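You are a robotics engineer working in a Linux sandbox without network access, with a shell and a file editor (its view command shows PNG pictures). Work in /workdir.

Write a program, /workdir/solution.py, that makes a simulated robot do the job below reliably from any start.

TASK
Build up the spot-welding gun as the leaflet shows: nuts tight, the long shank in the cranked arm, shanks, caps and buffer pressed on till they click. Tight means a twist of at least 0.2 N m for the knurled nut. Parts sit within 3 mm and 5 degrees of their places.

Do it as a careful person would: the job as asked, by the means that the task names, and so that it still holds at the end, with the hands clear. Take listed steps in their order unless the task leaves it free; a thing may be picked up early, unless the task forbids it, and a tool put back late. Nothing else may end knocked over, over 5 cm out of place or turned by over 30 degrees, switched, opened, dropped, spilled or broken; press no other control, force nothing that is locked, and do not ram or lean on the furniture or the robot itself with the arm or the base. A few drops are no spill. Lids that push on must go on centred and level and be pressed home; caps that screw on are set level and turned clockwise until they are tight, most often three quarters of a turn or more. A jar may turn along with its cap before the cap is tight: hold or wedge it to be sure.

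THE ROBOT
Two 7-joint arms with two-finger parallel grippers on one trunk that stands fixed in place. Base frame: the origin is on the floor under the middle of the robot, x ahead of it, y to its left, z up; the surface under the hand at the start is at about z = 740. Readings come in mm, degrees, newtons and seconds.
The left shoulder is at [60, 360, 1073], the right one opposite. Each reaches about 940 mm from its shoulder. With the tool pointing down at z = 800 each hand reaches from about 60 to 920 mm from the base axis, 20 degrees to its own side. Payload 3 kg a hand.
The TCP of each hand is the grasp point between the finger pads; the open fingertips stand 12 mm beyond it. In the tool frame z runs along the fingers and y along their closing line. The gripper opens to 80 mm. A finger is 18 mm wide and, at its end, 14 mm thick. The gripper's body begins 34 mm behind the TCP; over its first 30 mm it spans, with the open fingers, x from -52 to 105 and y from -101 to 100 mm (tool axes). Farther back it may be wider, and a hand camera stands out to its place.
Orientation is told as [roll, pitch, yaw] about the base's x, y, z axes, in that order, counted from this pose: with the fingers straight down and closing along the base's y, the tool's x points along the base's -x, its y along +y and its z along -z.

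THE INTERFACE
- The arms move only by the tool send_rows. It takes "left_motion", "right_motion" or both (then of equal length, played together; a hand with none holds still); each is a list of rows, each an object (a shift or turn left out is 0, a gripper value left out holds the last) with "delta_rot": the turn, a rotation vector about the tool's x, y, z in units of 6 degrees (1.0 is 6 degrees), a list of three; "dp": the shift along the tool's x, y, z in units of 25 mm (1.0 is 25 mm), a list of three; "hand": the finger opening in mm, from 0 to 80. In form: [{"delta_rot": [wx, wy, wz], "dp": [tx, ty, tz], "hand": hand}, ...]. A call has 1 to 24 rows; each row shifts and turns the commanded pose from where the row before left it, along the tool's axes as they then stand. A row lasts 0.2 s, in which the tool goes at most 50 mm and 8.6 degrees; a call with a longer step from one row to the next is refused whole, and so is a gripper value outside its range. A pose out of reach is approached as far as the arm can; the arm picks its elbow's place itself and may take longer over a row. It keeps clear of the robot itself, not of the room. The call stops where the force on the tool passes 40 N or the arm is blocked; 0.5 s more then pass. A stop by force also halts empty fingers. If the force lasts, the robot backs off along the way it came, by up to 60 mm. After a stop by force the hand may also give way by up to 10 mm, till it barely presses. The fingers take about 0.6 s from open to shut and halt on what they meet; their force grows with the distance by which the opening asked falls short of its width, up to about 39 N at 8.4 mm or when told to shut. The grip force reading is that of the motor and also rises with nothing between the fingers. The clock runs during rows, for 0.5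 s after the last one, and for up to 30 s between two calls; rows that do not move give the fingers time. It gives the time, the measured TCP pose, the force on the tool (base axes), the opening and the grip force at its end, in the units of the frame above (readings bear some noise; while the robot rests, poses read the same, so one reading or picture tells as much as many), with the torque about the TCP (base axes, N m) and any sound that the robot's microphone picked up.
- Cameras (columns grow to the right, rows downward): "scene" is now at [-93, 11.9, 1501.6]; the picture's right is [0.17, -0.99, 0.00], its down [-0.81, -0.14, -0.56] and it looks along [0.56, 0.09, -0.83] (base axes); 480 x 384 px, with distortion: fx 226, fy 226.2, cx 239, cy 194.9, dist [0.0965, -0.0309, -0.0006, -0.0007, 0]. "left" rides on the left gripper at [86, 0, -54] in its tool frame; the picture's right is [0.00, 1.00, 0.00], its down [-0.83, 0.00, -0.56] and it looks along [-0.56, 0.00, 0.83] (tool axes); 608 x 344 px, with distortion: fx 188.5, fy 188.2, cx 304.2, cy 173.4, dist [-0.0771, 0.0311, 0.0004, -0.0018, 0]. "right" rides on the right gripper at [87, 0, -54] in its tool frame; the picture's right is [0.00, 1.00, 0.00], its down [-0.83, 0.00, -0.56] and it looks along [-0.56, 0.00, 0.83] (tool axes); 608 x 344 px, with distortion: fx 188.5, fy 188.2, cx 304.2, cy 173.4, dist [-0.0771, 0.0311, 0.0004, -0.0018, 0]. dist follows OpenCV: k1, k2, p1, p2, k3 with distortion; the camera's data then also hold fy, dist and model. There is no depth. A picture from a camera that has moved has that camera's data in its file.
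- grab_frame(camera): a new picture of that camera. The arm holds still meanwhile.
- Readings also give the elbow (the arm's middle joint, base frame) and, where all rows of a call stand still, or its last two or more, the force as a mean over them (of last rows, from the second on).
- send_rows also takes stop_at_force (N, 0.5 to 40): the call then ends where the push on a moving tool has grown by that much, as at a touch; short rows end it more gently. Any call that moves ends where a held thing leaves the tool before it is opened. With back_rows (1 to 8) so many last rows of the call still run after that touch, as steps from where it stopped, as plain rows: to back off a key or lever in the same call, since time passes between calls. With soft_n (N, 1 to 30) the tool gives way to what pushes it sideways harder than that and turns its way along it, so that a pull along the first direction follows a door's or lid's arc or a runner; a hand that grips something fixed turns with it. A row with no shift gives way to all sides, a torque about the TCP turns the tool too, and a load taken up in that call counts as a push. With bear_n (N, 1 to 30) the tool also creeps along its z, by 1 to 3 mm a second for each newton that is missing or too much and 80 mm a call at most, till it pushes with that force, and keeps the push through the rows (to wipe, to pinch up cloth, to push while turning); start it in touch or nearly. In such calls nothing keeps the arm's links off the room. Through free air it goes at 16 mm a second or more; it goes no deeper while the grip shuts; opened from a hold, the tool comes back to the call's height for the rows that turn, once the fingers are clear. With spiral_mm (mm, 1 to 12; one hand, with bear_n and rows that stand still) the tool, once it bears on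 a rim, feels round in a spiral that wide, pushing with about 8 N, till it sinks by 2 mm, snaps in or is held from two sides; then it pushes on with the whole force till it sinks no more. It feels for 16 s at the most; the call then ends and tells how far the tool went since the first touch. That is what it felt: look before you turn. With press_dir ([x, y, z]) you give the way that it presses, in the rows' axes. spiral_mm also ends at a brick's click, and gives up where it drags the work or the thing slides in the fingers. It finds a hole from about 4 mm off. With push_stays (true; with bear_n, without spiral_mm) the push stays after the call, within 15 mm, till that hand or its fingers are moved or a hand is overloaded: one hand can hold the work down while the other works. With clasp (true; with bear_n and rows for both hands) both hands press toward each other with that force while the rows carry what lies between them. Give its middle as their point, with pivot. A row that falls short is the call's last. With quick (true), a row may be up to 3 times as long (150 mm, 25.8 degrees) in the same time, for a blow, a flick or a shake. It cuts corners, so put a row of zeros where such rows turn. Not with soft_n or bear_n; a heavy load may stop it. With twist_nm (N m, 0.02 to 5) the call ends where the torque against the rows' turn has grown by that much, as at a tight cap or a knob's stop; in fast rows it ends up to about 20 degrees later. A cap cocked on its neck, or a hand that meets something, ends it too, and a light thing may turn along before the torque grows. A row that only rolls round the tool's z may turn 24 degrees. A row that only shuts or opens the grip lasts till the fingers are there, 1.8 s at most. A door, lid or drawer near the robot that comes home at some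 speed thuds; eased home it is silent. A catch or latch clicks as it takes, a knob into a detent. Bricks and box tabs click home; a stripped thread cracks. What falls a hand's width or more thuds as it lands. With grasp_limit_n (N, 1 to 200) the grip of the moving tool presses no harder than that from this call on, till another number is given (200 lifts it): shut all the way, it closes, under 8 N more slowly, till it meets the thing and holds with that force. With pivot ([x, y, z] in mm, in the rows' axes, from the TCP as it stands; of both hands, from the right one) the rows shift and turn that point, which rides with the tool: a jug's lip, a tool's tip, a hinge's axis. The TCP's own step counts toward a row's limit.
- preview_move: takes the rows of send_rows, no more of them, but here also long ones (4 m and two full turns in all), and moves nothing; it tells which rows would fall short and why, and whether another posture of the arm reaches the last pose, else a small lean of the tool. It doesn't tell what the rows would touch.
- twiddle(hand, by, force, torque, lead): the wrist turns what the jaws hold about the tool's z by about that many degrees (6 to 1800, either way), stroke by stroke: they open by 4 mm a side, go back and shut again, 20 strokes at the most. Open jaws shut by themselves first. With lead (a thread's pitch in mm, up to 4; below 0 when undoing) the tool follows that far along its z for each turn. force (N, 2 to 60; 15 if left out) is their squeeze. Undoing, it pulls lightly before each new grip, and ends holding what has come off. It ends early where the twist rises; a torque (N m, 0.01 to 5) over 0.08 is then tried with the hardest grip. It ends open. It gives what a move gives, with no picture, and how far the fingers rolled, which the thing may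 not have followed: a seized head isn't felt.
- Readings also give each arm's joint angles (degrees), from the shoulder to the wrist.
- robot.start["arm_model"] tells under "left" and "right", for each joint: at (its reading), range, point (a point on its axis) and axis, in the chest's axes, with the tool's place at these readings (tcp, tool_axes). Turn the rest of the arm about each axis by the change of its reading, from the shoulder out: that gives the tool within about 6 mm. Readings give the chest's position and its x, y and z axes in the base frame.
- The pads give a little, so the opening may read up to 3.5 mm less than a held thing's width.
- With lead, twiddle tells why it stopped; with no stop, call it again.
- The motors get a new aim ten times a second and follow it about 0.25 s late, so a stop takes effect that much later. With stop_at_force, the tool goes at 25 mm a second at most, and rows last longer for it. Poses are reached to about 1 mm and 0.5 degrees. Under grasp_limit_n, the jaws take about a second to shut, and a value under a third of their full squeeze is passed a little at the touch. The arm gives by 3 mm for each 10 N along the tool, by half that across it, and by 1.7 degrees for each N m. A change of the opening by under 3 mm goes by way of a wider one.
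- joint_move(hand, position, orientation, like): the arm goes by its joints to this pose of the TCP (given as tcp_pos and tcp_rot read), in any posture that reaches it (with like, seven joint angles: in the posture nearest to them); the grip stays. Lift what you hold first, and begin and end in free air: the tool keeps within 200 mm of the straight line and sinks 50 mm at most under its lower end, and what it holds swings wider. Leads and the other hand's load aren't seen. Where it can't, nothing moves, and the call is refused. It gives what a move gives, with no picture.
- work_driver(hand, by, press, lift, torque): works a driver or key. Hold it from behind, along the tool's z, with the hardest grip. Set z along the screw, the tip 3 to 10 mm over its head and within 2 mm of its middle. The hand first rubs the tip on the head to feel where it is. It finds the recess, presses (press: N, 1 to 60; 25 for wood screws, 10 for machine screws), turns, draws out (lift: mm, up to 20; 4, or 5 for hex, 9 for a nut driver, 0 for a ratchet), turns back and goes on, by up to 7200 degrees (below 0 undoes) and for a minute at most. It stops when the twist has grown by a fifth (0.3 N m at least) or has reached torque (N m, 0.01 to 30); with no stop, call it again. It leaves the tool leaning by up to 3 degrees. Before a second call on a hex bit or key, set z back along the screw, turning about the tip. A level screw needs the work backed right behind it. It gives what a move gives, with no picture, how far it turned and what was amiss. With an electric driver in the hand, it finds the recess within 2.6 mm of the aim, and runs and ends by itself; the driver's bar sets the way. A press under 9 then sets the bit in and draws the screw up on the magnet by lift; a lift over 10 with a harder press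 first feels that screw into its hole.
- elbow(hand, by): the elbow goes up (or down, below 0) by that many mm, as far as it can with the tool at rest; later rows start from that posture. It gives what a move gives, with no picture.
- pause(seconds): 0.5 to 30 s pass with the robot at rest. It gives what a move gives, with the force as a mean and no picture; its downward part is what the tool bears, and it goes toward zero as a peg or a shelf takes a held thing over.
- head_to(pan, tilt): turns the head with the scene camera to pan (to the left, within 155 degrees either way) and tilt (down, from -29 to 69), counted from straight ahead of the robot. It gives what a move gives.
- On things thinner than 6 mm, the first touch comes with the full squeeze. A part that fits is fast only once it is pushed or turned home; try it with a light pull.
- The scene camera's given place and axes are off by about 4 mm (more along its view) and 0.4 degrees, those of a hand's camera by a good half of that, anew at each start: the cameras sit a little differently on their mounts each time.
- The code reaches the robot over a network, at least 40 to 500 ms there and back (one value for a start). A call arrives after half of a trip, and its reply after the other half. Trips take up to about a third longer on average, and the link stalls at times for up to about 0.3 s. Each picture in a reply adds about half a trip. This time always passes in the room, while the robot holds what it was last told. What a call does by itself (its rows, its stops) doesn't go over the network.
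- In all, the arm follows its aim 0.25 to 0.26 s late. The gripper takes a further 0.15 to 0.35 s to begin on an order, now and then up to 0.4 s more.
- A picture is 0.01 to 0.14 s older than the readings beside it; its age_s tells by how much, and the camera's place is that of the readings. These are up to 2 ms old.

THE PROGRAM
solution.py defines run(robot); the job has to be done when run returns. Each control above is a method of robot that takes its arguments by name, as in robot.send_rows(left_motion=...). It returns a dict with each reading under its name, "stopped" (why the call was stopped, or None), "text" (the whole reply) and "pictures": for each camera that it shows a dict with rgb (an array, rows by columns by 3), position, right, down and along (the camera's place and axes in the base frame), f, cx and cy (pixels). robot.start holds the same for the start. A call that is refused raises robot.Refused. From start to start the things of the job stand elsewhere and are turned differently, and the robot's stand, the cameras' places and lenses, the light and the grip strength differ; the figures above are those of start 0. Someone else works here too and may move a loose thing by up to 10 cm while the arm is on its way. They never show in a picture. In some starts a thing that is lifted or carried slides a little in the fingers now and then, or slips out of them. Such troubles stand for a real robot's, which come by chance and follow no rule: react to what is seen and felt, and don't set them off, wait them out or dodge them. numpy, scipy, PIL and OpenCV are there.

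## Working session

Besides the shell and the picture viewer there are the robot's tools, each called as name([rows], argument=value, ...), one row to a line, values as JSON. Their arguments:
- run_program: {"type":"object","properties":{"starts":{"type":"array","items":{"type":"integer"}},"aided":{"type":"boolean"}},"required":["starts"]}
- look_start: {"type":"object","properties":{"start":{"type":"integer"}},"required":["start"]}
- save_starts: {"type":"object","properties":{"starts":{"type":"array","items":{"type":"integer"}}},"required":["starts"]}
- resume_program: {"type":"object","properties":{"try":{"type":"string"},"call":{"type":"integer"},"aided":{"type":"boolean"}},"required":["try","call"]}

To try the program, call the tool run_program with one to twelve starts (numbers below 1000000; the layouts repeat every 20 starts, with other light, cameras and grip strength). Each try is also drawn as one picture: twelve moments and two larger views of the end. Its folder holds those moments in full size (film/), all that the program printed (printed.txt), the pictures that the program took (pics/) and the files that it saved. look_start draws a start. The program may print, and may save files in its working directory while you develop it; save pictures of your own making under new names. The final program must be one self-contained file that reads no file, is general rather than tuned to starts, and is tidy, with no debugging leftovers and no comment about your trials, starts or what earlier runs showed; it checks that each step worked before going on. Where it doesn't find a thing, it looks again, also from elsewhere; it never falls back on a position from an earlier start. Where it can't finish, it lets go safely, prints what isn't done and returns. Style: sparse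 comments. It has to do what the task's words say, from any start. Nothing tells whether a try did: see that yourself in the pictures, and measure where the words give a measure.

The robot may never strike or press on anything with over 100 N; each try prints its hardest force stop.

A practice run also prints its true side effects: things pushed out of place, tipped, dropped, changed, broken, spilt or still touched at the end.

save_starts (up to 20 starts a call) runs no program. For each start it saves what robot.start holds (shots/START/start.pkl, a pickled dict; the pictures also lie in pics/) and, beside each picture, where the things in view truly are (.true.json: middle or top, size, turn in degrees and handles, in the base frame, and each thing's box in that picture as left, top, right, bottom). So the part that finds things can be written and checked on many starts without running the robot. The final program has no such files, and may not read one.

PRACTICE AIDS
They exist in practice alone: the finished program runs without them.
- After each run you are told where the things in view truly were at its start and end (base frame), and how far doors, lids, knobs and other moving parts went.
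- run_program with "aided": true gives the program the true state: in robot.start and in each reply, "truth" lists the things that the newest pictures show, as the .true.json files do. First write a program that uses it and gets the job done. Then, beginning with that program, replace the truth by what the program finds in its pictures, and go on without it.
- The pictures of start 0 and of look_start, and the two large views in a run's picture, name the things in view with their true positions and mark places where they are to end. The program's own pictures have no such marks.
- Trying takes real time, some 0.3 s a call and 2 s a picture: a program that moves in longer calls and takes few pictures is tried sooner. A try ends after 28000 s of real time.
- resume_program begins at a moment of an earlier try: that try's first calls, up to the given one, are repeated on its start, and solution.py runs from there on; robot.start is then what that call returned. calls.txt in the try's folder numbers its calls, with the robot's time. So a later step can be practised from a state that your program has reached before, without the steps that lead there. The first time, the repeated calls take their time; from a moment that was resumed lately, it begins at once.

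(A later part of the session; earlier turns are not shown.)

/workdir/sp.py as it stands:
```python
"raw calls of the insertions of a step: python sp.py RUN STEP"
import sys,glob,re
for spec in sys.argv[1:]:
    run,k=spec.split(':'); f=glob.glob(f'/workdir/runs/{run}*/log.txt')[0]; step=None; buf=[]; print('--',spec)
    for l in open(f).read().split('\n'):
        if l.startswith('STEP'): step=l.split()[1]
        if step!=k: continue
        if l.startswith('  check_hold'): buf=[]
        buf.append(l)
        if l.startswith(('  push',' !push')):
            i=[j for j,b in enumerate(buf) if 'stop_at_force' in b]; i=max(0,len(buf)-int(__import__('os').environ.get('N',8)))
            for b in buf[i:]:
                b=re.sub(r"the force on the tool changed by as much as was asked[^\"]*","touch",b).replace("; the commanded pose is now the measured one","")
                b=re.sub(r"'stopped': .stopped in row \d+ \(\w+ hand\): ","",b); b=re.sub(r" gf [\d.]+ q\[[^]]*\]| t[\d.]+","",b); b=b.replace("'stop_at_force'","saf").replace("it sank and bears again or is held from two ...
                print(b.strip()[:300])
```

```bash
cd /workdir; f(){ grep '^X' runs/013_start$1/log.txt | grep -E "^X $2" | sed -E 's/^X (short shank|cap|buffer) //; s/ gap [0-9.]+//; s/, / /g' | cut -c1-110; }; echo 14 cap; f 14 cap | tail -n +9 | head -32;  echo 5 cap; f 5 cap | tail -n +12 | head -30; for s in 17 12; do grep -E '^X (hyst|descent)' runs/013_start$s/log.txt | sed -E 's#/\[[^]]*\]##g; s/-0\.0/0/g;s/0\.0/0/g'; done
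```

```text
14 cap
push pos [-0.2 -0.2 5.4] cmd [2.8 2.5 7.0] F [-1.0 2.7 0.8] M [4 8 3]  
push pos [-0.3 -0.3 3.6] cmd [2.7 2.7 5.5] F [-0.7 0.0 -0.1] M [0 2 3] pop 
push pos [-0.8 -0.5 3.6] cmd [2.7 2.7 4.8] F [1.0 0.5 2.8] M [2 0 5]  
push pos [-0.8 -0.5 3.6] cmd [2.7 2.7 4.1] F [-0.6 0.8 2.3] M [1 1 2]  
push pos [-1.0 -0.0 2.9] cmd [2.7 2.7 3.4] F [0.8 4.0 5.3] M [3 1 -2] snap 
push pos [-0.8 0.1 2.9] cmd [2.8 3.1 2.7] F [-0.6 1.9 4.7] M [8 1 0]  
push pos [-0.8 0.1 2.9] cmd [2.7 3.2 2.0] F [-0.9 2.8 4.4] M [5 5 4]  
relax pos [-0.8 0.1 2.9] cmd [2.7 3.2 2.0] F [-0.9 2.8 4.4] M [5 5 4]  
relax pos [-1.1 0.4 2.8] cmd [2.6 3.6 2.5] F [0.4 -0.1 5.2] M [7 2 -1]  
relax pos [-0.5 0.7 3.0] cmd [2.7 3.5 3.2] F [-1.5 -0.9 4.0] M [0 1 4]  
relax pos [-0.7 0.6 2.9] cmd [2.5 3.4 3.6] F [1.3 0.2 3.8] M [5 1 7]  
relax pos [-0.7 0.5 3.1] cmd [2.6 3.5 4.1] F [-0.1 -0.5 1.5] M [5 2 -3]  
relax pos [-0.7 0.5 3.1] cmd [2.6 3.4 4.3] F [0.1 -0.6 1.1] M [-1 0 -1]  
side pos [-0.4 0.9 3.0] cmd [2.6 4.0 4.3] F [-0.1 -1.2 3.6] M [-1 4 0]  
side pos [-0.4 1.0 3.1] cmd [2.6 4.6 4.3] F [-1.0 -1.8 0.5] M [0 1 0]  
side pos [-0.5 2.1 2.7] cmd [-0.5 2.1 2.7] F [-0.7 0.8 0.6] M [1 -1 3] pop at 40 N (the readings are from afte
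relax pos [-0.5 2.1 2.7] cmd [-0.5 2.1 2.7] F [-0.7 0.8 0.6] M [1 -1 3] pop at 40 N (the readings are from aft
again pos [-0.5 2.1 2.7] cmd [-0.5 2.1 2.7] F [-0.7 0.8 0.6] M [1 -1 3] pop at 40 N (the readings are from aft
again pos [-1.0 2.2 2.7] cmd [-0.5 2.1 2.0] F [1.7 1.9 3.4] M [4 3 4] snap 
again pos [-1.0 2.3 2.5] cmd [-0.4 2.3 1.3] F [1.6 2.0 6.2] M [4 2 0]  
again pos [-0.9 2.3 2.5] cmd [-0.3 2.4 0.6] F [1.7 2.4 6.6] M [0 1 2]  
relax pos [-0.9 2.3 2.5] cmd [-0.3 2.4 0.6] F [1.7 2.4 6.6] M [0 1 2]  
relax pos [-0.9 2.3 2.5] cmd [-0.1 2.7 1.4] F [0.9 1.0 6.1] M [3 0 0]  
relax pos [-0.9 2.6 2.4] cmd [0.0 2.8 2.1] F [-0.7 -0.0 3.2] M [5 4 5]  
relax pos [-0.8 2.6 2.4] cmd [-0.1 2.8 2.5] F [-0.8 0.2 2.8] M [1 0 5]  
relax pos [-0.8 2.6 2.4] cmd [-0.1 2.9 2.8] F [1.0 -0.3 3.3] M [0 2 2]  
relax pos [-0.8 2.7 2.6] cmd [-0.0 2.8 3.2] F [-0.4 0.5 0.8] M [3 4 2]  
5 cap
push pos [-0.3 0.2 1.8] cmd [0.7 0.5 2.9] F [-1.0 -0.3 0.7] M [3 1 3]  
push pos [-0.3 0.1 1.7] cmd [0.7 0.5 2.2] F [-0.6 -0.6 2.9] M [3 0 1]  
push pos [-0.3 -0.0 1.7] cmd [0.7 0.5 1.5] F [-1.5 0.2 2.2] M [2 0 2]  
push pos [-0.4 -0.2 1.6] cmd [0.5 0.5 0.8] F [1.6 0.9 5.3] M [10 1 -1]  
push pos [-0.5 -0.3 1.6] cmd [0.7 0.6 0.1] F [-0.2 -0.2 5.9] M [3 2 1]  
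push pos [-0.5 -0.3 1.6] cmd [0.7 0.6 -0.6] F [0.4 0.8 6.5] M [8 -1 1]  
push pos [-0.5 -0.3 1.4] cmd [0.7 0.6 -1.3] F [0.6 -0.2 8.1] M [7 -1 -1]  
push pos [-0.4 0.1 0.3] cmd [0.7 0.6 -2.0] F [-0.7 0.8 7.8] M [10 3 0] snap pop 
push pos [-0.2 -0.1 0.1] cmd [0.7 0.6 -2.7] F [-1.7 2.5 11.2] M [13 4 1]  
push pos [-0.3 -0.1 -0.2] cmd [0.5 0.8 -3.4] F [-0.9 -0.5 10.5] M [10 1 4]  
relax pos [-0.3 -0.1 -0.2] cmd [0.5 0.8 -3.4] F [-0.9 -0.5 10.5] M [10 1 4]  
relax pos [-0.0 -0.1 -0.1] cmd [0.4 0.7 -2.1] F [-2.4 0.3 8.8] M [9 3 4]  
relax pos [-0.0 -0.1 -0.1] cmd [0.1 0.7 -1.1] F [-2.3 -1.4 5.2] M [5 5 3]  
relax pos [-0.3 0.3 -0.2] cmd [-0.1 0.6 -0.4] F [1.4 -2.1 3.1] M [3 -2 0]  
relax pos [-0.3 0.3 -0.1] cmd [0.0 0.3 -0.1] F [-0.9 -0.6 -0.2] M [0 0 -5]  
side pos [-0.4 0.3 -0.1] cmd [0.0 0.9 -0.1] F [-0.2 -0.8 -0.3] M [-1 -5 -2]  
side pos [-0.4 0.3 -0.1] cmd [0.0 1.5 -0.1] F [0.2 0.2 -0.0] M [3 -2 2]  
side pos [-0.4 0.3 -0.1] cmd [0.0 2.1 -0.1] F [0.8 -0.3 0.6] M [0 -1 -1]  
side pos [-0.3 0.4 -0.1] cmd [0.0 2.7 -0.1] F [-0.5 -3.1 1.9] M [0 5 3]  
side pos [-0.5 1.4 -0.3] cmd [0.0 3.3 -0.1] F [-1.0 -3.8 2.7] M [1 -1 5]  
side pos [-0.4 2.3 0.0] cmd [0.0 3.9 -0.1] F [-0.7 -3.4 1.9] M [-4 5 6]  
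side pos [-0.4 2.7 0.1] cmd [0.0 4.5 -0.1] F [-1.1 -3.4 1.4] M [-5 -1 3]  
side pos [-0.4 2.7 0.1] cmd [0.0 5.1 -0.1] F [-0.6 -4.5 3.0] M [-2 2 5]  
side pos [-0.5 2.9 0.3] cmd [0.0 5.7 -0.1] F [-2.1 -6.4 1.8] M [-4 5 2]  
side pos [-0.5 3.1 0.5] cmd [0.0 6.3 -0.1] F [-0.9 -8.5 0.3] M [-7 6 5]  
side pos [-0.5 3.2 0.7] cmd [0.0 6.9 -0.1] F [-1.2 -10.9 -0.7] M [-5 7 0]  
side pos [-0.4 3.3 0.9] cmd [0.0 7.5 -0.1] F [-1.3 -9.5 1.4] M [-11 4 -3]  
side pos [-0.4 3.4 1.0] cmd [0.0 8.1 -0.1] F [-1.8 -9.8 0.3] M [-7 3 3]  
side pos [-0.3 3.5 1.2] cmd [0.0 8.7 -0.1] F [-1.7 -11.8 0.8] M [-9 8 6]  
relax pos [-0.3 3.5 1.2] cmd [0.0 8.7 -0.1] F [-1.7 -11.8 0.8] M [-9 8 6]  
X hyst x [-0.2 -1.0 -1.4] [-0.6 -1.0 -1.4] [0.4 -1.6 -1.4] [-0.1 -1.6 -1.4] [-0.5 -1.6 -1.4] [-0.3 -1.6 -1.2] [-0.7 -1.6 -1.3] [0 -1.4 -1.4] [-0.5 -1.5 -1.3] [0.2 -1.3 -2.4] [-0.3 -2.4 -2.4] [0.2 -2.3 -2.4] [0.3 -1.3 -2.4] [0.7 -1.3 -2.4] [0.7 -1.5 -1.8] [1.1 -1.5 -1.7] [0.9 -2.6 -1.9] [1.6 -2.1 -1.9] [1.0 -2.3 -1.7] [1.4 -2.3 -1.7] [1.0 -2.3 -1.7] [0.5 -2.7 -1.9] [0.1 -2.7 -1.8] [0.5 -2.7 -1.8]
X hyst y [0.3 -2.0 -1.5] [-0.2 -1.5 -1.7] [-0.2 -2.0 -1.6] [-0.2 -2.4 -1.6] [-0.4 -1.7 -2.6] [-0.2 -2.2 -1.6] [-0.2 -2.5 -1.6] [-0.2 -2.9 -1.6] [1.0 -3.2 -1.8] [0.8 -3.5 -1.8] [-0.4 -3.3 -1.6] [-0.6 -1.9 -0.6] [-1.2 -2.3 -0.6] [-0.9 -2.2 -1.9] [-0.6 -2.6 -1.9] [-0.1 -3.3 -1.5] [-0.4 -2.2 -1.6] [-0.4 -1.8 -1.6] [0 -2.6 -1.7] [-0.1 -2.1 -1.7] [-0.1 -2.5 -1.7] [0.1 -3.2 -2.7] [-0.3 -2.4 -2.7] [0.9 -2.0 -2.6]
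X hyst z [1.3 -1.9 -1.8] [0.6 -2.2 -1.4] [0.8 -2.9 -1.8] [0.8 -2.8 -2.3] [0.5 -2.1 -2.5] [0.3 -2.2 -1.8] [0 -1.2 -2.5] [0.1 -1.3 -2.8] [0.4 -1.0 -2.1] [0.4 -1.0 -2.6] [0.4 -2.2 -2.1] [0.4 -2.1 -1.8] [-0.6 -2.2 -2.4] [-0.1 -2.0 -1.5] [-0.2 -1.6 -2.5] [-0.2 -1.6 -2.1] [0.1 -2.5 -2.5] [0.1 -2.5 -2.0] [0.1 -2.6 -2.9] [0.1 -2.3 -1.3] [0.1 -2.3 -1.8] [0.8 -2.4 -1.9] [0.8 -2.4 -1.2] [0.2 -2.1 -1.4]
X descent [0.7 -2.8 -2.0] [-0.7 -2.1 -1.3] [0.4 -1.4 -1.9] [1.4 -1.9 -2.6] [0.1 -1.4 -2.1]
X descent [0.7 -2.4 -2.2] [0.2 -0.8 -2.9] [0.3 -1.8 -2.9] [-0.2 -2.7 -2.9] [-0.1 -2.8 -2.5]
X descent [0.9 -2.6 -3.5] [-0.3 -3.1 -3.9] [1.0 -1.3 -3.4] [1.1 -1.5 -4.1] [0.2 -2.9 -4.8]
X descent [-0.2 -1.6 -4.2] [0.2 -1.7 -3.7] [0 -1.8 -3.3] [0.6 -2.0 -3.9] [0.6 -1.8 -4.5]
X hyst x [-0.2 0.1 -0.1] [0.2 0.3 -0.4] [-0.2 0.2 -0.3] [-0.6 0.2 -0.3] [0.1 0.4 -0.1] [-0.3 0.4 -0.1] [-0.7 0.4 -0.1] [-0.2 0.3 -0.3] [0 0.6 -0.1] [-0.4 0.6 0] [0 0.6 0] [0.4 0.6 0] [-0.3 0.5 0] [-0.6 -0.9 0.2] [-0.1 -0.8 0.2] [0.2 -0.8 0.2] [-0.6 0.1 1.0] [-0.1 0.1 1.0] [0.3 0 1.0] [0 0.1 0.3] [-0.4 0.2 0.3] [0 0.2 0.3] [-0.4 0.2 0.3] [0 0.1 0.3]
X hyst y [0 -0.2 0.3] [0 -0.7 0.3] [-0.2 0 0.1] [-0.2 -0.4 0.1] [-0.2 -0.8 0.1] [-0.2 -1.2 0.1] [-0.1 -0.7 0.4] [0.9 -0.8 0.4] [0.9 -1.3 0.3] [0.9 -1.7 0.3] [-0.4 -1.4 0.4] [-0.4 -0.9 0.3] [-0.4 -0.5 0.3] [-0.4 -0.1 0.3] [-0.2 -0.8 0.5] [-0.1 -0.4 0.4] [-0.1 0 0.4] [-0.1 0.4 0.4] [0 -0.2 0.4] [0.1 0.2 0.3] [0.1 -0.2 0.3] [0.1 0.2 0.3] [0.1 -0.2 0.3] [0.1 0.2 0.3]
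X hyst z [0.1 0.2 -0.1] [-0.1 0.2 0.4] [-0.1 0.2 0] [-0.2 0.3 0.6] [-0.2 0.3 0.2] [0.1 -0.9 0.8] [0.1 -0.8 0.4] [0.1 -0.8 0] [-0.2 0.2 0.7] [0 -0.9 0.4] [0 -0.8 0.8] [0 -0.8 1.2] [0 -0.7 0.5] [-0.3 0.3 0.6] [0 -0.8 0.1] [0 -0.8 0.5] [0 -0.8 0.9] [0 -0.8 1.3] [0.1 -0.7 0.7] [0.1 -0.7 1.2] [0.1 -0.7 0.8] [0 -0.7 1.2] [0 -0.7 0.8] [-0.2 -0.6 0.3]
X descent [-0.3 -0.7 0.3] [-0.1 -0.7 -0.2] [-0.2 -0.5 0.1] [-0.2 -0.4 0.2] [-0.1 -0.4 -0.1]
X descent [0.3 -0.2 -0.9] [0.3 -0.2 -0.3] [-0.4 -0.6 -0.5] [-0.3 -0.4 -0.6] [-0.3 -0.6 -0.5]
X descent [-0.1 -0.4 -1.0] [-0.2 -0.2 -1.4] [0.1 -1.1 -0.7] [0.2 -0.6 -0.7] [0 -0.7 -1.3]
X descent [-0.5 0 -1.7] [-0.2 0.1 -1.3] [0.2 0.1 -1.2] [0.2 0.2 -1.2] [0.6 0.5 -0.7]
```

```bash
cd /workdir; python lg.py 013 | cut -c1-200 | grep -v '^END' | head -90; grep -h -E '^ *!?push' runs/013*/log.txt | cut -c1-100 | head -30
```

```text
== 013_start10
SURVEY gun [647.0 239.8 740.9] missing [] cpu 51
STEP 0 straight arm t84.1 pic20
 !push failed calls 33 at [-1.6 0.7 18.7] drop 0 pecks 9 spirals 3  pitch 0
 !push failed calls 42 at [-1.2 1.6 21.4] drop 0 pecks 9 spirals 3  pitch 1
 !set_down
 !search straight arm [676.8 649.1 755.7]
 !review 3 last p27 forgot [] found ['straight arm [677.8 647.2 751.8] t0 <T[-0.8 1.8 -1.8] t0 y-0>'] missing []
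 !hold True [-0.0 0.0 2.2] [-0.0 -1.1 0.0]  <T[-1.1 0.7 0.6] t3 y-0>
STEP 2 nut t433.3 pic35
 choose 32.1 relay L-31/0 y-59 buffer [399.3 -108.7 749.7] t180 <T[-1.3 -0.3 -0.7] t0> 10s
== 013_start12
SURVEY gun [596.2 138.3 740.2] missing [] cpu 51
STEP 0 straight arm t81.7 pic20
 !hold False [0.0 0.0 0.0] [0.0 0.0 0.0]  <T[-0.2 -0.7 -13.5] t27 y-0>
 !bring failed gap 15.6
 !set_down
 !search straight arm [775.4 -300.9 753.7]
 !review 3 last p26 forgot [] found ['straight arm [775.7 -301.1 750.3] t0 <T[1.3 1.1 -0.3] t0 y-0>'] missing []
STEP 2 nut t306.0 pic34
 !hold True [-1.5 0.0 -0.6] [0.0 0.0 -0.0]  <T[0.1 1.4 -0.6] t1>
== 013_start14
SURVEY gun [495.8 190.3 740.2] missing [] cpu 54
== 013_start15
SURVEY gun [546.5 40.9 739.8] missing [] cpu 50
STEP 0 straight arm t85.0 pic20
 !hold True [-0.8 -0.1 2.9] [-0.0 -3.3 0.1]  <T[-0.7 0.2 2.9] t5 y0>
 !push failed calls 41 at [-0.1 -1.2 18.0] drop 0 pecks 9 spirals 3  pitch 21
 !hold True [0.5 0.6 1.8] [0.0 16.3 0.4]  <T[0.5 1.5 0.1] t19 y0>
 !push failed calls 39 at [1.0 -2.7 19.5] drop 0 pecks 9 spirals 3  pitch 4
 !set_down
 !search straight arm [349.0 124.7 752.6]
 !review 3 last p28 forgot [] found ['straight arm [350.8 126.0 750.6] t0 <T[-0.8 -0.0 -0.6] t0 y0>'] missing []
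 !push failed calls 39 at [-2.0 0.8 25.6] drop 0 pecks 9 spirals 3  pitch 1
 !hold True [-0.1 -0.0 3.8] [0.1 -4.3 -0.2]  <T[-1.1 -2.4 1.2] t5 y0>
 !push failed calls 36 at [-2.0 1.0 21.3] drop 0 pecks 9 spirals 3  pitch 4
 !set_down
 !search straight arm [349.5 125.5 753.9]
 !review 3 last p36 forgot [] found ['straight arm [349.5 123.0 750.9] t0 <T[-0.5 -0.0 -0.9] t0 y0>'] missing []
 !hold True [-0.5 0.1 1.7] [0.0 -0.0 -0.2]  <T[-1.0 -0.1 0.5] t1 y-0>
 !push failed calls 38 at [-0.9 0.3 27.5] drop 0 pecks 9 spirals 3  pitch 18
 !hold True [0.5 -0.2 4.1] [-0.1 7.3 0.1]  <T[-0.5 0.7 -1.6] t8 y0>
 !push failed calls 42 at [-6.7 4.7 13.2] drop 0 pecks 9 spirals 3  pitch 11
 !search straight arm [455.0 123.1 775.0]
 !review 3 last p44 forgot [] found [] missing ['straight arm']
 !review 8 last p49 forgot [] found ['straight arm [446.2 120.0 789.0] t0 <T[-0.2 0.0 -2.0] t2 y-0>'] missing []
 !travel failed right [446.4 142.2 858.9] [447.0 142.7 843.1] stopped in row 4 (right hand): the held thing left the tool; the commanded pose is now the measured one
 !bring failed gap 0.0
 !search straight arm [447.0 142.7 775.0]
 !review 3 last p54 forgot [] found [] missing ['straight arm']
 !review 8 last p59 forgot [] found ['straight arm [446.5 120.4 785.8] t0 <T[-0.5 -0.4 -0.8] t0 y0>'] missing []
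 !travel failed right [446.8 141.5 859.5] [446.2 142.0 844.2] stopped in row 4 (right hand): the held thing left the tool; the commanded pose is now the measured one
 !bring failed gap 0.1
 !search straight arm [446.2 142.0 775.0]
 !review 3 last p64 forgot [] found [] missing ['straight arm']
 !travel failed left [554.7 126.3 897.7] [560.1 132.4 896.0] None
 !travel failed left [372.8 75.2 897.7] [380.4 79.3 896.1] None
 !travel failed left [493.2 46.2 897.7] [499.9 50.2 895.7] None
 !review 5 last p66 forgot [] found [] missing ['straight arm']
 !travel failed left [637.5 270.7 899.7] [642.6 277.6 896.8] None
 !travel failed left [509.1 71.4 874.2] [517.0 76.7 873.1] None
 !travel failed left [523.5 5.5 897.5] [531.3 11.2 896.5] None
 !travel failed left [525.5 103.9 883.5] [531.7 109.8 882.3] None
 !review 19 last p80 forgot [] found ['straight arm [446.0 120.5 786.7] t0 <T[0.0 -0.5 -1.7] t0 y-0>'] missing []
 !travel failed right [446.7 141.8 858.3] [445.4 140.6 842.5] stopped in row 4 (right hand): the held thing left the tool; the commanded pose is now the measured one
 !bring failed gap 0.0
 !search straight arm [445.4 140.6 775.0]
 !review 3 last p85 forgot [] found [] missing ['straight arm']
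 !travel failed left [553.8 124.9 897.7] [560.9 129.3 897.3] None
 !travel failed left [372.0 73.8 897.7] [380.1 75.8 898.2] None
 !travel failed left [492.4 44.8 897.7] [500.5 47.9 896.7] None
 !review 5 last p87 forgot [] found [] missing ['straight arm']
 !travel failed left [509.1 71.4 874.2] [517.2 73.9 874.9] None
 !travel failed left [523.5 5.5 897.5] [533.5 9.9 899.4] None
 !travel failed left [525.5 103.9 883.5] [533.7 108.5 883.9] None
 !review 20 last p102 forgot [] found [] missing ['straight arm']
 !travel failed left [337.3 81.3 899.7] [345.9 81.4 901.6] None
 !travel failed left [507.0 75.2 874.2] [516.3 78.0 874.4] None
 !travel failed left [540.0 12.8 897.5] [550.6 17.3 899.0] None
 !travel failed left [528.5 89.6 883.5] [538.1 94.9 884.8] None
 !review 34 last p116 forgot [] found [] missing ['straight arm']
 !search straight arm [511.3 -276.6 739.8]
 !review 3 last p119 forgot [] found [] missing ['straight arm']
 !review 8 last p124 forgot [] found [] missing ['straight arm']
 !travel failed left [637.5 270.7 899.7] [641.0 278.1 900.9] None
 !travel failed left [337.2 80.3 899.7] [348.1 79.9 902.1] None
 !travel failed left [509.1 71.4 874.2] [518.9 74.9 875.9] None
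 !travel failed left [523.5 5.5 897.5] [535.1 9.6 900.2] None
 !travel failed left [525.5 103.9 883.5] [534.3 108.0 885.2] None
 !review 21 last p137 forgot [] found ['straight arm [446.6 121.6 783.6] t0 <T[-1.6 -1.6 1.4] t0 y-1>'] missing []
 !push failed calls 33 at [-1.6 0.7 18.7] drop 0 pecks 9 spirals 3  pitch 0
 !push failed calls 42 at [-1.2 1.6 21.4] drop 0 pecks 9 spirals 3  pitch 1
  push calls 34 at [0.0 -0.1 -0.6] drop 0 pecks 9 spirals 0  pitch 11
  push calls 24 at [1.1 0.1 0.1] drop 0 pecks 5 spirals 0  pitch 0
  push calls 5 at [0.5 -0.1 7.6] drop 0 pecks 1 spirals 0  pitch 0
  push calls 35 at [-1.0 -0.1 1.4] drop 0 pecks 9 spirals 0  pitch 0
  push calls 32 at [2.1 -0.7 0.0] drop 0 pecks 9 spirals 1  pitch 0
  push calls 6 at [-2.1 -0.4 7.3] drop 0 pecks 1 spirals 1  pitch 0
  push calls 35 at [0.2 -0.4 -0.3] drop 0 pecks 9 spirals 0  pitch 0
  push calls 33 at [2.2 -0.1 0.2] drop 0 pecks 9 spirals 0  pitch 0
  push calls 5 at [-0.7 -1.0 8.4] drop 0 pecks 1 spirals 0  pitch 0
 !push failed calls 41 at [-0.1 -1.2 18.0] drop 0 pecks 9 spirals 3  pitch 21
 !push failed calls 39 at [1.0 -2.7 19.5] drop 0 pecks 9 spirals 3  pitch 4
 !push failed calls 39 at [-2.0 0.8 25.6] drop 0 pecks 9 spirals 3  pitch 1
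 !push failed calls 36 at [-2.0 1.0 21.3] drop 0 pecks 9 spirals 3  pitch 4
 !push failed calls 38 at [-0.9 0.3 27.5] drop 0 pecks 9 spirals 3  pitch 18
 !push failed calls 42 at [-6.7 4.7 13.2] drop 0 pecks 9 spirals 3  pitch 11
  push calls 33 at [-0.0 0.3 0.1] drop 0 pecks 9 spirals 0  pitch 0
  push calls 32 at [0.7 -0.8 0.6] drop 0 pecks 9 spirals 0  pitch 10
  push calls 6 at [0.4 0.6 8.2] drop 0 pecks 1 spirals 0  pitch 0
  push calls 37 at [0.1 -0.4 0.8] drop 0 pecks 8 spirals 0  pitch 0
  push calls 30 at [1.0 0.3 1.5] drop 0 pecks 9 spirals 0  pitch 32
  push calls 6 at [0.8 -0.1 7.7] drop 0 pecks 1 spirals 0  pitch 0
  push calls 32 at [0.0 -0.2 0.1] drop 0 pecks 9 spirals 0  pitch 0
  push calls 31 at [1.5 -0.8 0.8] drop 0 pecks 9 spirals 0  pitch 0
  push calls 5 at [-0.5 -1.3 8.3] drop 0 pecks 1 spirals 0  pitch 0
  push calls 37 at [-0.3 -0.5 0.7] drop 0 pecks 9 spirals 0  pitch 0
  push calls 28 at [0.4 0.5 0.8] drop 0 pecks 6 spirals 0  pitch 18
  push calls 6 at [-0.9 -0.6 8.1] drop 0 pecks 1 spirals 0  pitch 0
```

```bash
cd /workdir; N=38 python sp.py 013_start17:0 | cut -c1-130; N=200 python sp.py 013_start10:0 | cut -c1-130 | head -34
```

```text
-- 013_start17:0
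check_hold p23 q0.79 off [0.0 -0.0 -0.3] 0.1  <T[0.7 1.0 -0.0] y-0>
[60] r 1  [444.7 212.8 856.8] r[-0.1 -0.1 90.3] F[0.5 -0.1 -4.9] M[-0.01 0.01 0.0] gap 15.5
[61] r 6 {saf: 5} [445.9 212.2 847.5] r[-0.1 -0.1 90.3] F[-0.1 -1.1 -5.0] M[0.01 -0.01 0.01] gap 15.5
[62] r 4 {saf: 2.5} [446.0 211.7 842.4] r[-0.1 -0.1 90.3] F[-0.1 -0.5 -5.1] M[0.01 -0.01 0.01] gap 15.5
[63] r 4 {saf: 2.5} [444.8 211.2 837.4] r[0.0 -0.1 90.3] F[0.7 -0.5 -6.2] M[0.02 0.02 0.04] gap 15.5
[64] r 4 {saf: 2.5} [444.5 211.2 835.3] r[0.0 -0.1 89.8] F[0.1 -0.1 -5.2] M[0.06 0.0 0.02] gap 15.5 {touch"}
[65] r 4 {saf: 2.5} [444.7 211.6 834.5] r[0.0 -0.1 89.9] F[1.3 0.5 -4.6] M[-0.06 -0.02 0.0] gap 15.5 {touch"}
[66] r 1  [445.7 211.9 838.7] r[0.0 -0.1 89.8] F[-0.5 -0.3 -4.4] M[0.03 0.02 -0.04] gap 15.5
[67] r 4 {saf: 2.5} [447.2 212.5 834.9] r[0.0 0.2 90.2] F[-0.2 0.8 -4.5] M[0.02 -0.01 0.02] gap 15.5
[68] r 4 {saf: 2.5} [447.0 212.5 833.8] r[-0.1 0.2 90.2] F[0.0 0.2 -4.2] M[-0.01 -0.01 0.03] gap 15.5 {touch"}
[69] r 1  [447.0 212.6 839.0] r[-0.1 0.2 90.2] F[-0.2 -0.5 -5.8] M[-0.01 -0.02 0.02] gap 15.5
[70] r 4 {saf: 2.5} [444.7 211.7 833.7] r[0.0 0.2 90.2] F[0.3 0.7 -7.0] M[0.0 0.01 -0.03] gap 15.5
[71] r 4 {saf: 2.5} [445.0 212.8 829.8] r[0.1 -0.3 90.3] F[0.7 -0.3 -5.1] M[0.03 -0.04 0.05] gap 15.5
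[72] r 4 {saf: 2.5} [445.4 212.2 826.4] r[0.0 0.0 90.0] F[0.0 0.0 -5.3] M[0.03 0.01 0.03] gap 15.5 {touch"}
[73] r 4 {saf: 2.5} [445.3 211.8 826.2] r[0.0 0.0 90.0] F[0.4 0.2 -6.1] M[0.09 -0.01 0.07] gap 15.5 {touch"}
[74] r 1  [445.2 211.9 829.7] r[0.0 0.1 90.0] F[0.9 0.1 -4.8] M[0.0 0.01 0.03] gap 15.5
[75] r 4 {saf: 2.5} [445.8 211.8 826.6] r[0.0 0.0 89.9] F[0.9 0.0 -5.4] M[0.05 0.03 -0.01] gap 15.5
[76] r 4 {saf: 2.5} [445.2 212.8 822.0] r[0.0 0.0 89.9] F[0.6 -0.2 -5.3] M[0.02 0.01 0.04] gap 15.5
[77] r 4 {saf: 2.5} [446.6 212.6 819.7] r[0.0 0.0 89.9] F[-0.6 -0.4 -4.9] M[0.04 0.02 -0.03] gap 15.5 {touch"}
[78] r 4 {saf: 2.5} [446.2 212.7 819.9] r[0.0 0.1 90.2] F[0.6 -1.0 -4.8] M[0.0 0.02 -0.03] gap 15.5 {touch"}
[79] r 1  [445.1 212.7 824.3] r[0.0 0.1 90.3] F[2.9 -0.6 -5.9] M[0.03 -0.02 0.09] gap 15.5
[80] r 4 {saf: 2.5} [446.1 212.7 821.4] r[0.0 0.1 90.1] F[-1.1 -0.3 -5.0] M[0.03 0.0 -0.06] gap 15.5 {touch"}
[81] r 4 {saf: 2.5} [446.0 211.6 817.6] r[0.0 0.1 90.2] F[1.0 0.2 -5.6] M[0.04 0.0 0.01] gap 15.5
[82] r 4 {saf: 2.5} [445.3 211.5 816.2] r[0.0 0.1 90.2] F[0.1 0.2 -5.1] M[0.0 0.01 -0.01] gap 15.5 {touch"}
[83] r 4 {saf: 2.5} [445.6 211.8 812.9] r[0.0 0.1 90.2] F[0.3 0.3 -5.3] M[0.01 -0.02 0.02] gap 15.5 {touch"}
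[84] r 4 {saf: 2.5} [445.7 211.8 813.5] r[0.0 0.1 90.2] F[-0.2 0.7 -5.8] M[0.05 0.03 -0.02] gap 15.5 {touch"}
[85] r 1  [445.7 211.4 816.7] r[0.0 -0.1 90.2] F[-0.3 2.0 -6.0] M[0.12 -0.02 -0.04] gap 15.5
[86] r 4 {saf: 2.5} [446.2 211.4 815.7] r[0.0 0.1 90.1] F[-0.7 1.0 -4.8] M[0.03 -0.02 -0.01] gap 15.5 {touch"}
[87] r 1  [446.3 211.4 819.9] r[0.0 0.1 90.2] F[-0.2 0.3 -5.0] M[0.0 -0.05 0.02] gap 15.5
[88] r 4 {saf: 2.5} [446.3 211.4 820.2] r[0.0 0.1 90.2] F[0.4 1.2 -5.2] M[0.06 0.02 -0.01] gap 15.5 {touch"}
[89] r 1  [446.1 211.4 824.2] r[0.0 -0.1 90.2] F[0.3 2.9 -6.8] M[0.11 0.01 0.0] gap 15.5
[90] r 4 {saf: 2.5} [446.0 211.4 824.4] r[0.0 0.0 90.2] F[-0.1 2.7 -4.1] M[-0.01 0.01 0.01] gap 15.5 {touch"}
[91] r 1  [445.5 211.4 827.3] r[0.0 -0.1 90.2] F[-0.2 4.0 -6.7] M[0.13 0.0 0.0] gap 15.5
[92] r 4 {saf: 2.5} [445.4 211.4 826.9] r[0.0 0.0 90.2] F[0.0 0.8 -6.0] M[0.06 0.02 -0.01] gap 15.5 {touch"}
[93] r 1  [446.4 211.5 830.7] r[0.0 0.0 90.1] F[0.0 2.1 -7.0] M[0.08 0.02 -0.03] gap 15.5
[94] r 23 {saf: 10} [446.4 212.0 790.4] r[0.0 0.1 90.0] F[-1.0 1.4 -4.7] M[0.14 0.0 -0.07] gap 15.5
push calls 33 at [-0.0 0.3 0.1] drop 0 pecks 9 spirals 0  pitch 0
-- 013_start10:0
check_hold p23 q0.71 off [-0.0 -0.0 0.2] -0.1  <T[-0.1 -0.4 -2.3] y-0>
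[59] l 1  [545.4 313.8 856.4] r[0.2 0.1 -89.8] F[-0.1 -0.6 -5.3] M[0.03 -0.04 0.02] gap 15.8
[60] l 6 {saf: 5} [544.9 313.0 843.9] r[0.2 0.0 -89.8] F[0.7 -0.1 -5.4] M[0.03 0.01 0.0] gap 15.8
[61] l 1  [546.3 311.5 844.9] r[-0.3 0.0 -89.8] F[-0.5 -0.1 -6.3] M[0.03 -0.02 0.02] gap 15.8
[62] l 1  [545.6 312.8 844.9] r[0.2 0.1 -90.3] F[-0.2 0.6 -5.4] M[0.03 0.0 -0.01] gap 15.8
[63] l 1  [546.1 311.9 844.2] r[-0.3 0.1 -89.8] F[-0.2 0.1 -5.6] M[0.04 -0.04 -0.03] gap 15.8
[64] l 4 {saf: 2.5} [545.7 312.5 840.2] r[0.2 -0.3 -89.8] F[0.3 -0.7 -4.9] M[0.07 0.0 0.01] gap 15.8
[65] l 4 {saf: 2.5} [545.1 311.5 836.5] r[0.1 0.3 -90.4] F[0.4 -0.2 -5.6] M[0.1 0.02 -0.01] gap 15.8
[66] l 4 {saf: 2.5} [545.2 311.7 836.3] r[0.1 0.2 -90.2] F[0.5 -0.2 -4.6] M[0.02 0.0 0.01] gap 15.8 {touch"}
[67] l 1  [545.1 311.6 839.7] r[0.1 0.2 -90.2] F[-0.5 -0.3 -5.2] M[0.06 -0.01 0.02] gap 15.8
[68] l 4 {saf: 2.5} [546.2 312.1 837.0] r[0.2 0.1 -90.1] F[-0.2 0.1 -5.0] M[0.02 0.03 0.0] gap 15.8
[69] l 4 {saf: 2.5} [547.1 312.3 835.9] r[-0.2 0.1 -89.8] F[1.3 0.3 -5.0] M[0.01 0.0 0.0] gap 15.8 {touch"}
[70] l 1  [547.0 312.2 839.1] r[-0.2 0.1 -89.8] F[0.2 0.5 -4.8] M[0.05 0.02 0.02] gap 15.8
[71] l 4 {saf: 2.5} [545.8 312.2 835.2] r[-0.2 0.1 -89.8] F[-1.1 0.7 -4.8] M[0.02 0.01 0.01] gap 15.8 {touch"}
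[72] l 4 {saf: 2.5} [545.4 312.3 835.5] r[-0.2 0.1 -89.8] F[0.1 -0.3 -4.2] M[0.04 -0.01 0.0] gap 15.8 {touch"}
[73] l 1  [545.2 312.4 838.8] r[-0.1 -0.4 -89.8] F[-0.1 0.0 -6.1] M[0.04 0.01 0.0] gap 15.8
[74] l 4 {saf: 2.5} [545.5 313.5 835.9] r[-0.1 -0.4 -89.8] F[0.3 -0.3 -5.7] M[0.04 0.02 0.01] gap 15.8
[75] l 4 {saf: 2.5} [545.3 312.5 835.8] r[0.1 0.1 -90.1] F[-0.6 -0.1 -5.8] M[0.0 -0.04 -0.02] gap 15.8 {touch"}
[76] l 1  [546.7 312.9 839.0] r[0.2 0.1 -90.1] F[0.3 0.2 -5.6] M[0.04 0.0 0.02] gap 15.8
[77] l 4 {saf: 2.5} [545.4 312.4 835.4] r[0.2 0.1 -90.1] F[0.2 -0.8 -4.9] M[0.03 0.0 0.0] gap 15.8 {touch"}
[78] l 4 {saf: 2.5} [545.4 312.6 834.9] r[0.1 0.1 -90.1] F[0.5 -0.6 -5.3] M[0.01 0.02 0.03] gap 15.8 {touch"}
[79] l 1  [545.7 312.1 838.6] r[0.1 0.1 -90.1] F[-0.3 0.1 -5.7] M[0.02 0.0 0.01] gap 15.8
[80] l 4 {saf: 2.5} [546.7 312.7 835.1] r[0.2 0.1 -90.1] F[-0.6 -0.9 -4.6] M[0.01 -0.01 0.0] gap 15.8
[81] l 4 {saf: 2.5} [545.9 313.7 832.5] r[-0.4 0.0 -90.1] F[-0.3 -0.1 -5.6] M[0.06 -0.04 0.01] gap 15.8 {touch"}
[82] l 4 {saf: 2.5} [546.1 313.7 832.4] r[-0.3 0.0 -90.1] F[0.4 0.5 -5.3] M[0.04 0.0 -0.04] gap 15.8 {touch"}
[83] l 1  [545.8 312.7 835.9] r[-0.4 0.0 -90.1] F[1.2 0.2 -5.7] M[0.01 -0.03 -0.03] gap 15.8
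[84] l 4 {saf: 2.5} [545.5 312.4 834.8] r[-0.3 -0.1 -90.0] F[0.3 0.3 -4.7] M[-0.01 0.02 -0.04] gap 15.8 {touch"}
[85] l 1  [545.3 312.5 838.8] r[-0.3 -0.1 -90.0] F[0.4 0.4 -5.1] M[0.04 0.04 0.0] gap 15.8
[86] l 4 {saf: 2.5} [544.3 312.4 835.2] r[0.2 0.0 -90.0] F[-0.4 0.0 -5.4] M[0.02 0.0 0.01] gap 15.8
[87] l 4 {saf: 2.5} [545.3 312.7 834.7] r[0.2 0.0 -90.0] F[-0.1 0.2 -5.1] M[0.06 -0.04 -0.02] gap 15.8 {touch"}
[88] l 1  [545.4 313.0 837.6] r[0.2 0.0 -90.0] F[0.9 -0.3 -4.5] M[0.05 0.0 0.04] gap 15.8
[89] l 4 {saf: 2.5} [545.8 311.5 834.9] r[0.2 0.0 -90.0] F[0.4 -1.0 -5.3] M[0.05 -0.01 -0.02] gap 15.8 {touch"}
[90] l 4 {saf: 2.5} [546.0 311.5 834.9] r[-0.1 0.0 -89.6] F[0.3 -0.2 -5.0] M[0.02 0.01 -0.01] gap 15.8 {touch"}
```

```bash
cd /workdir && ls && wc -l src/*.py && cat build.sh
```

```text
__pycache__
acc.py
acc2.py
ba.py
bak
build.sh
c1.py
c2.py
c3.py
cal0.pkl
com.py
dev.py
dry.py
fake.py
fix.pkl
g1.py
g2.py
g3.py
g4.py
g5.py
hook.py
lay.py
lg.py
m.py
o0
o1
pics
plot.py
pr.py
prof.out
replay.out
replay.py
runs
shots
solution.py
sp.py
src
start0
sub.py
t.py
tl.py
top.py
tr.py
up.py
v
x1.py
x2.py
x3.py
x4.py
x5.py
x6.py
x7.py
xh.py
xlib.py
  239 src/a_geom.py
  112 src/b_model.py
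  181 src/c_view.py
  193 src/d_arm.py
  343 src/e_plan.py
   42 src/f_move.py
  107 src/g_find.py
  212 src/h_parts.py
   48 src/k_steps.py
  145 src/m_job.py
  113 src/n_hands.py
  233 src/p_fit.py
 1968 total
cat src/[a-y]_*.py > solution.py; [ "$1" = final ] || cat hook.py $1 >> solution.py; python -m py_compile solution.py && wc -l solution.py
```

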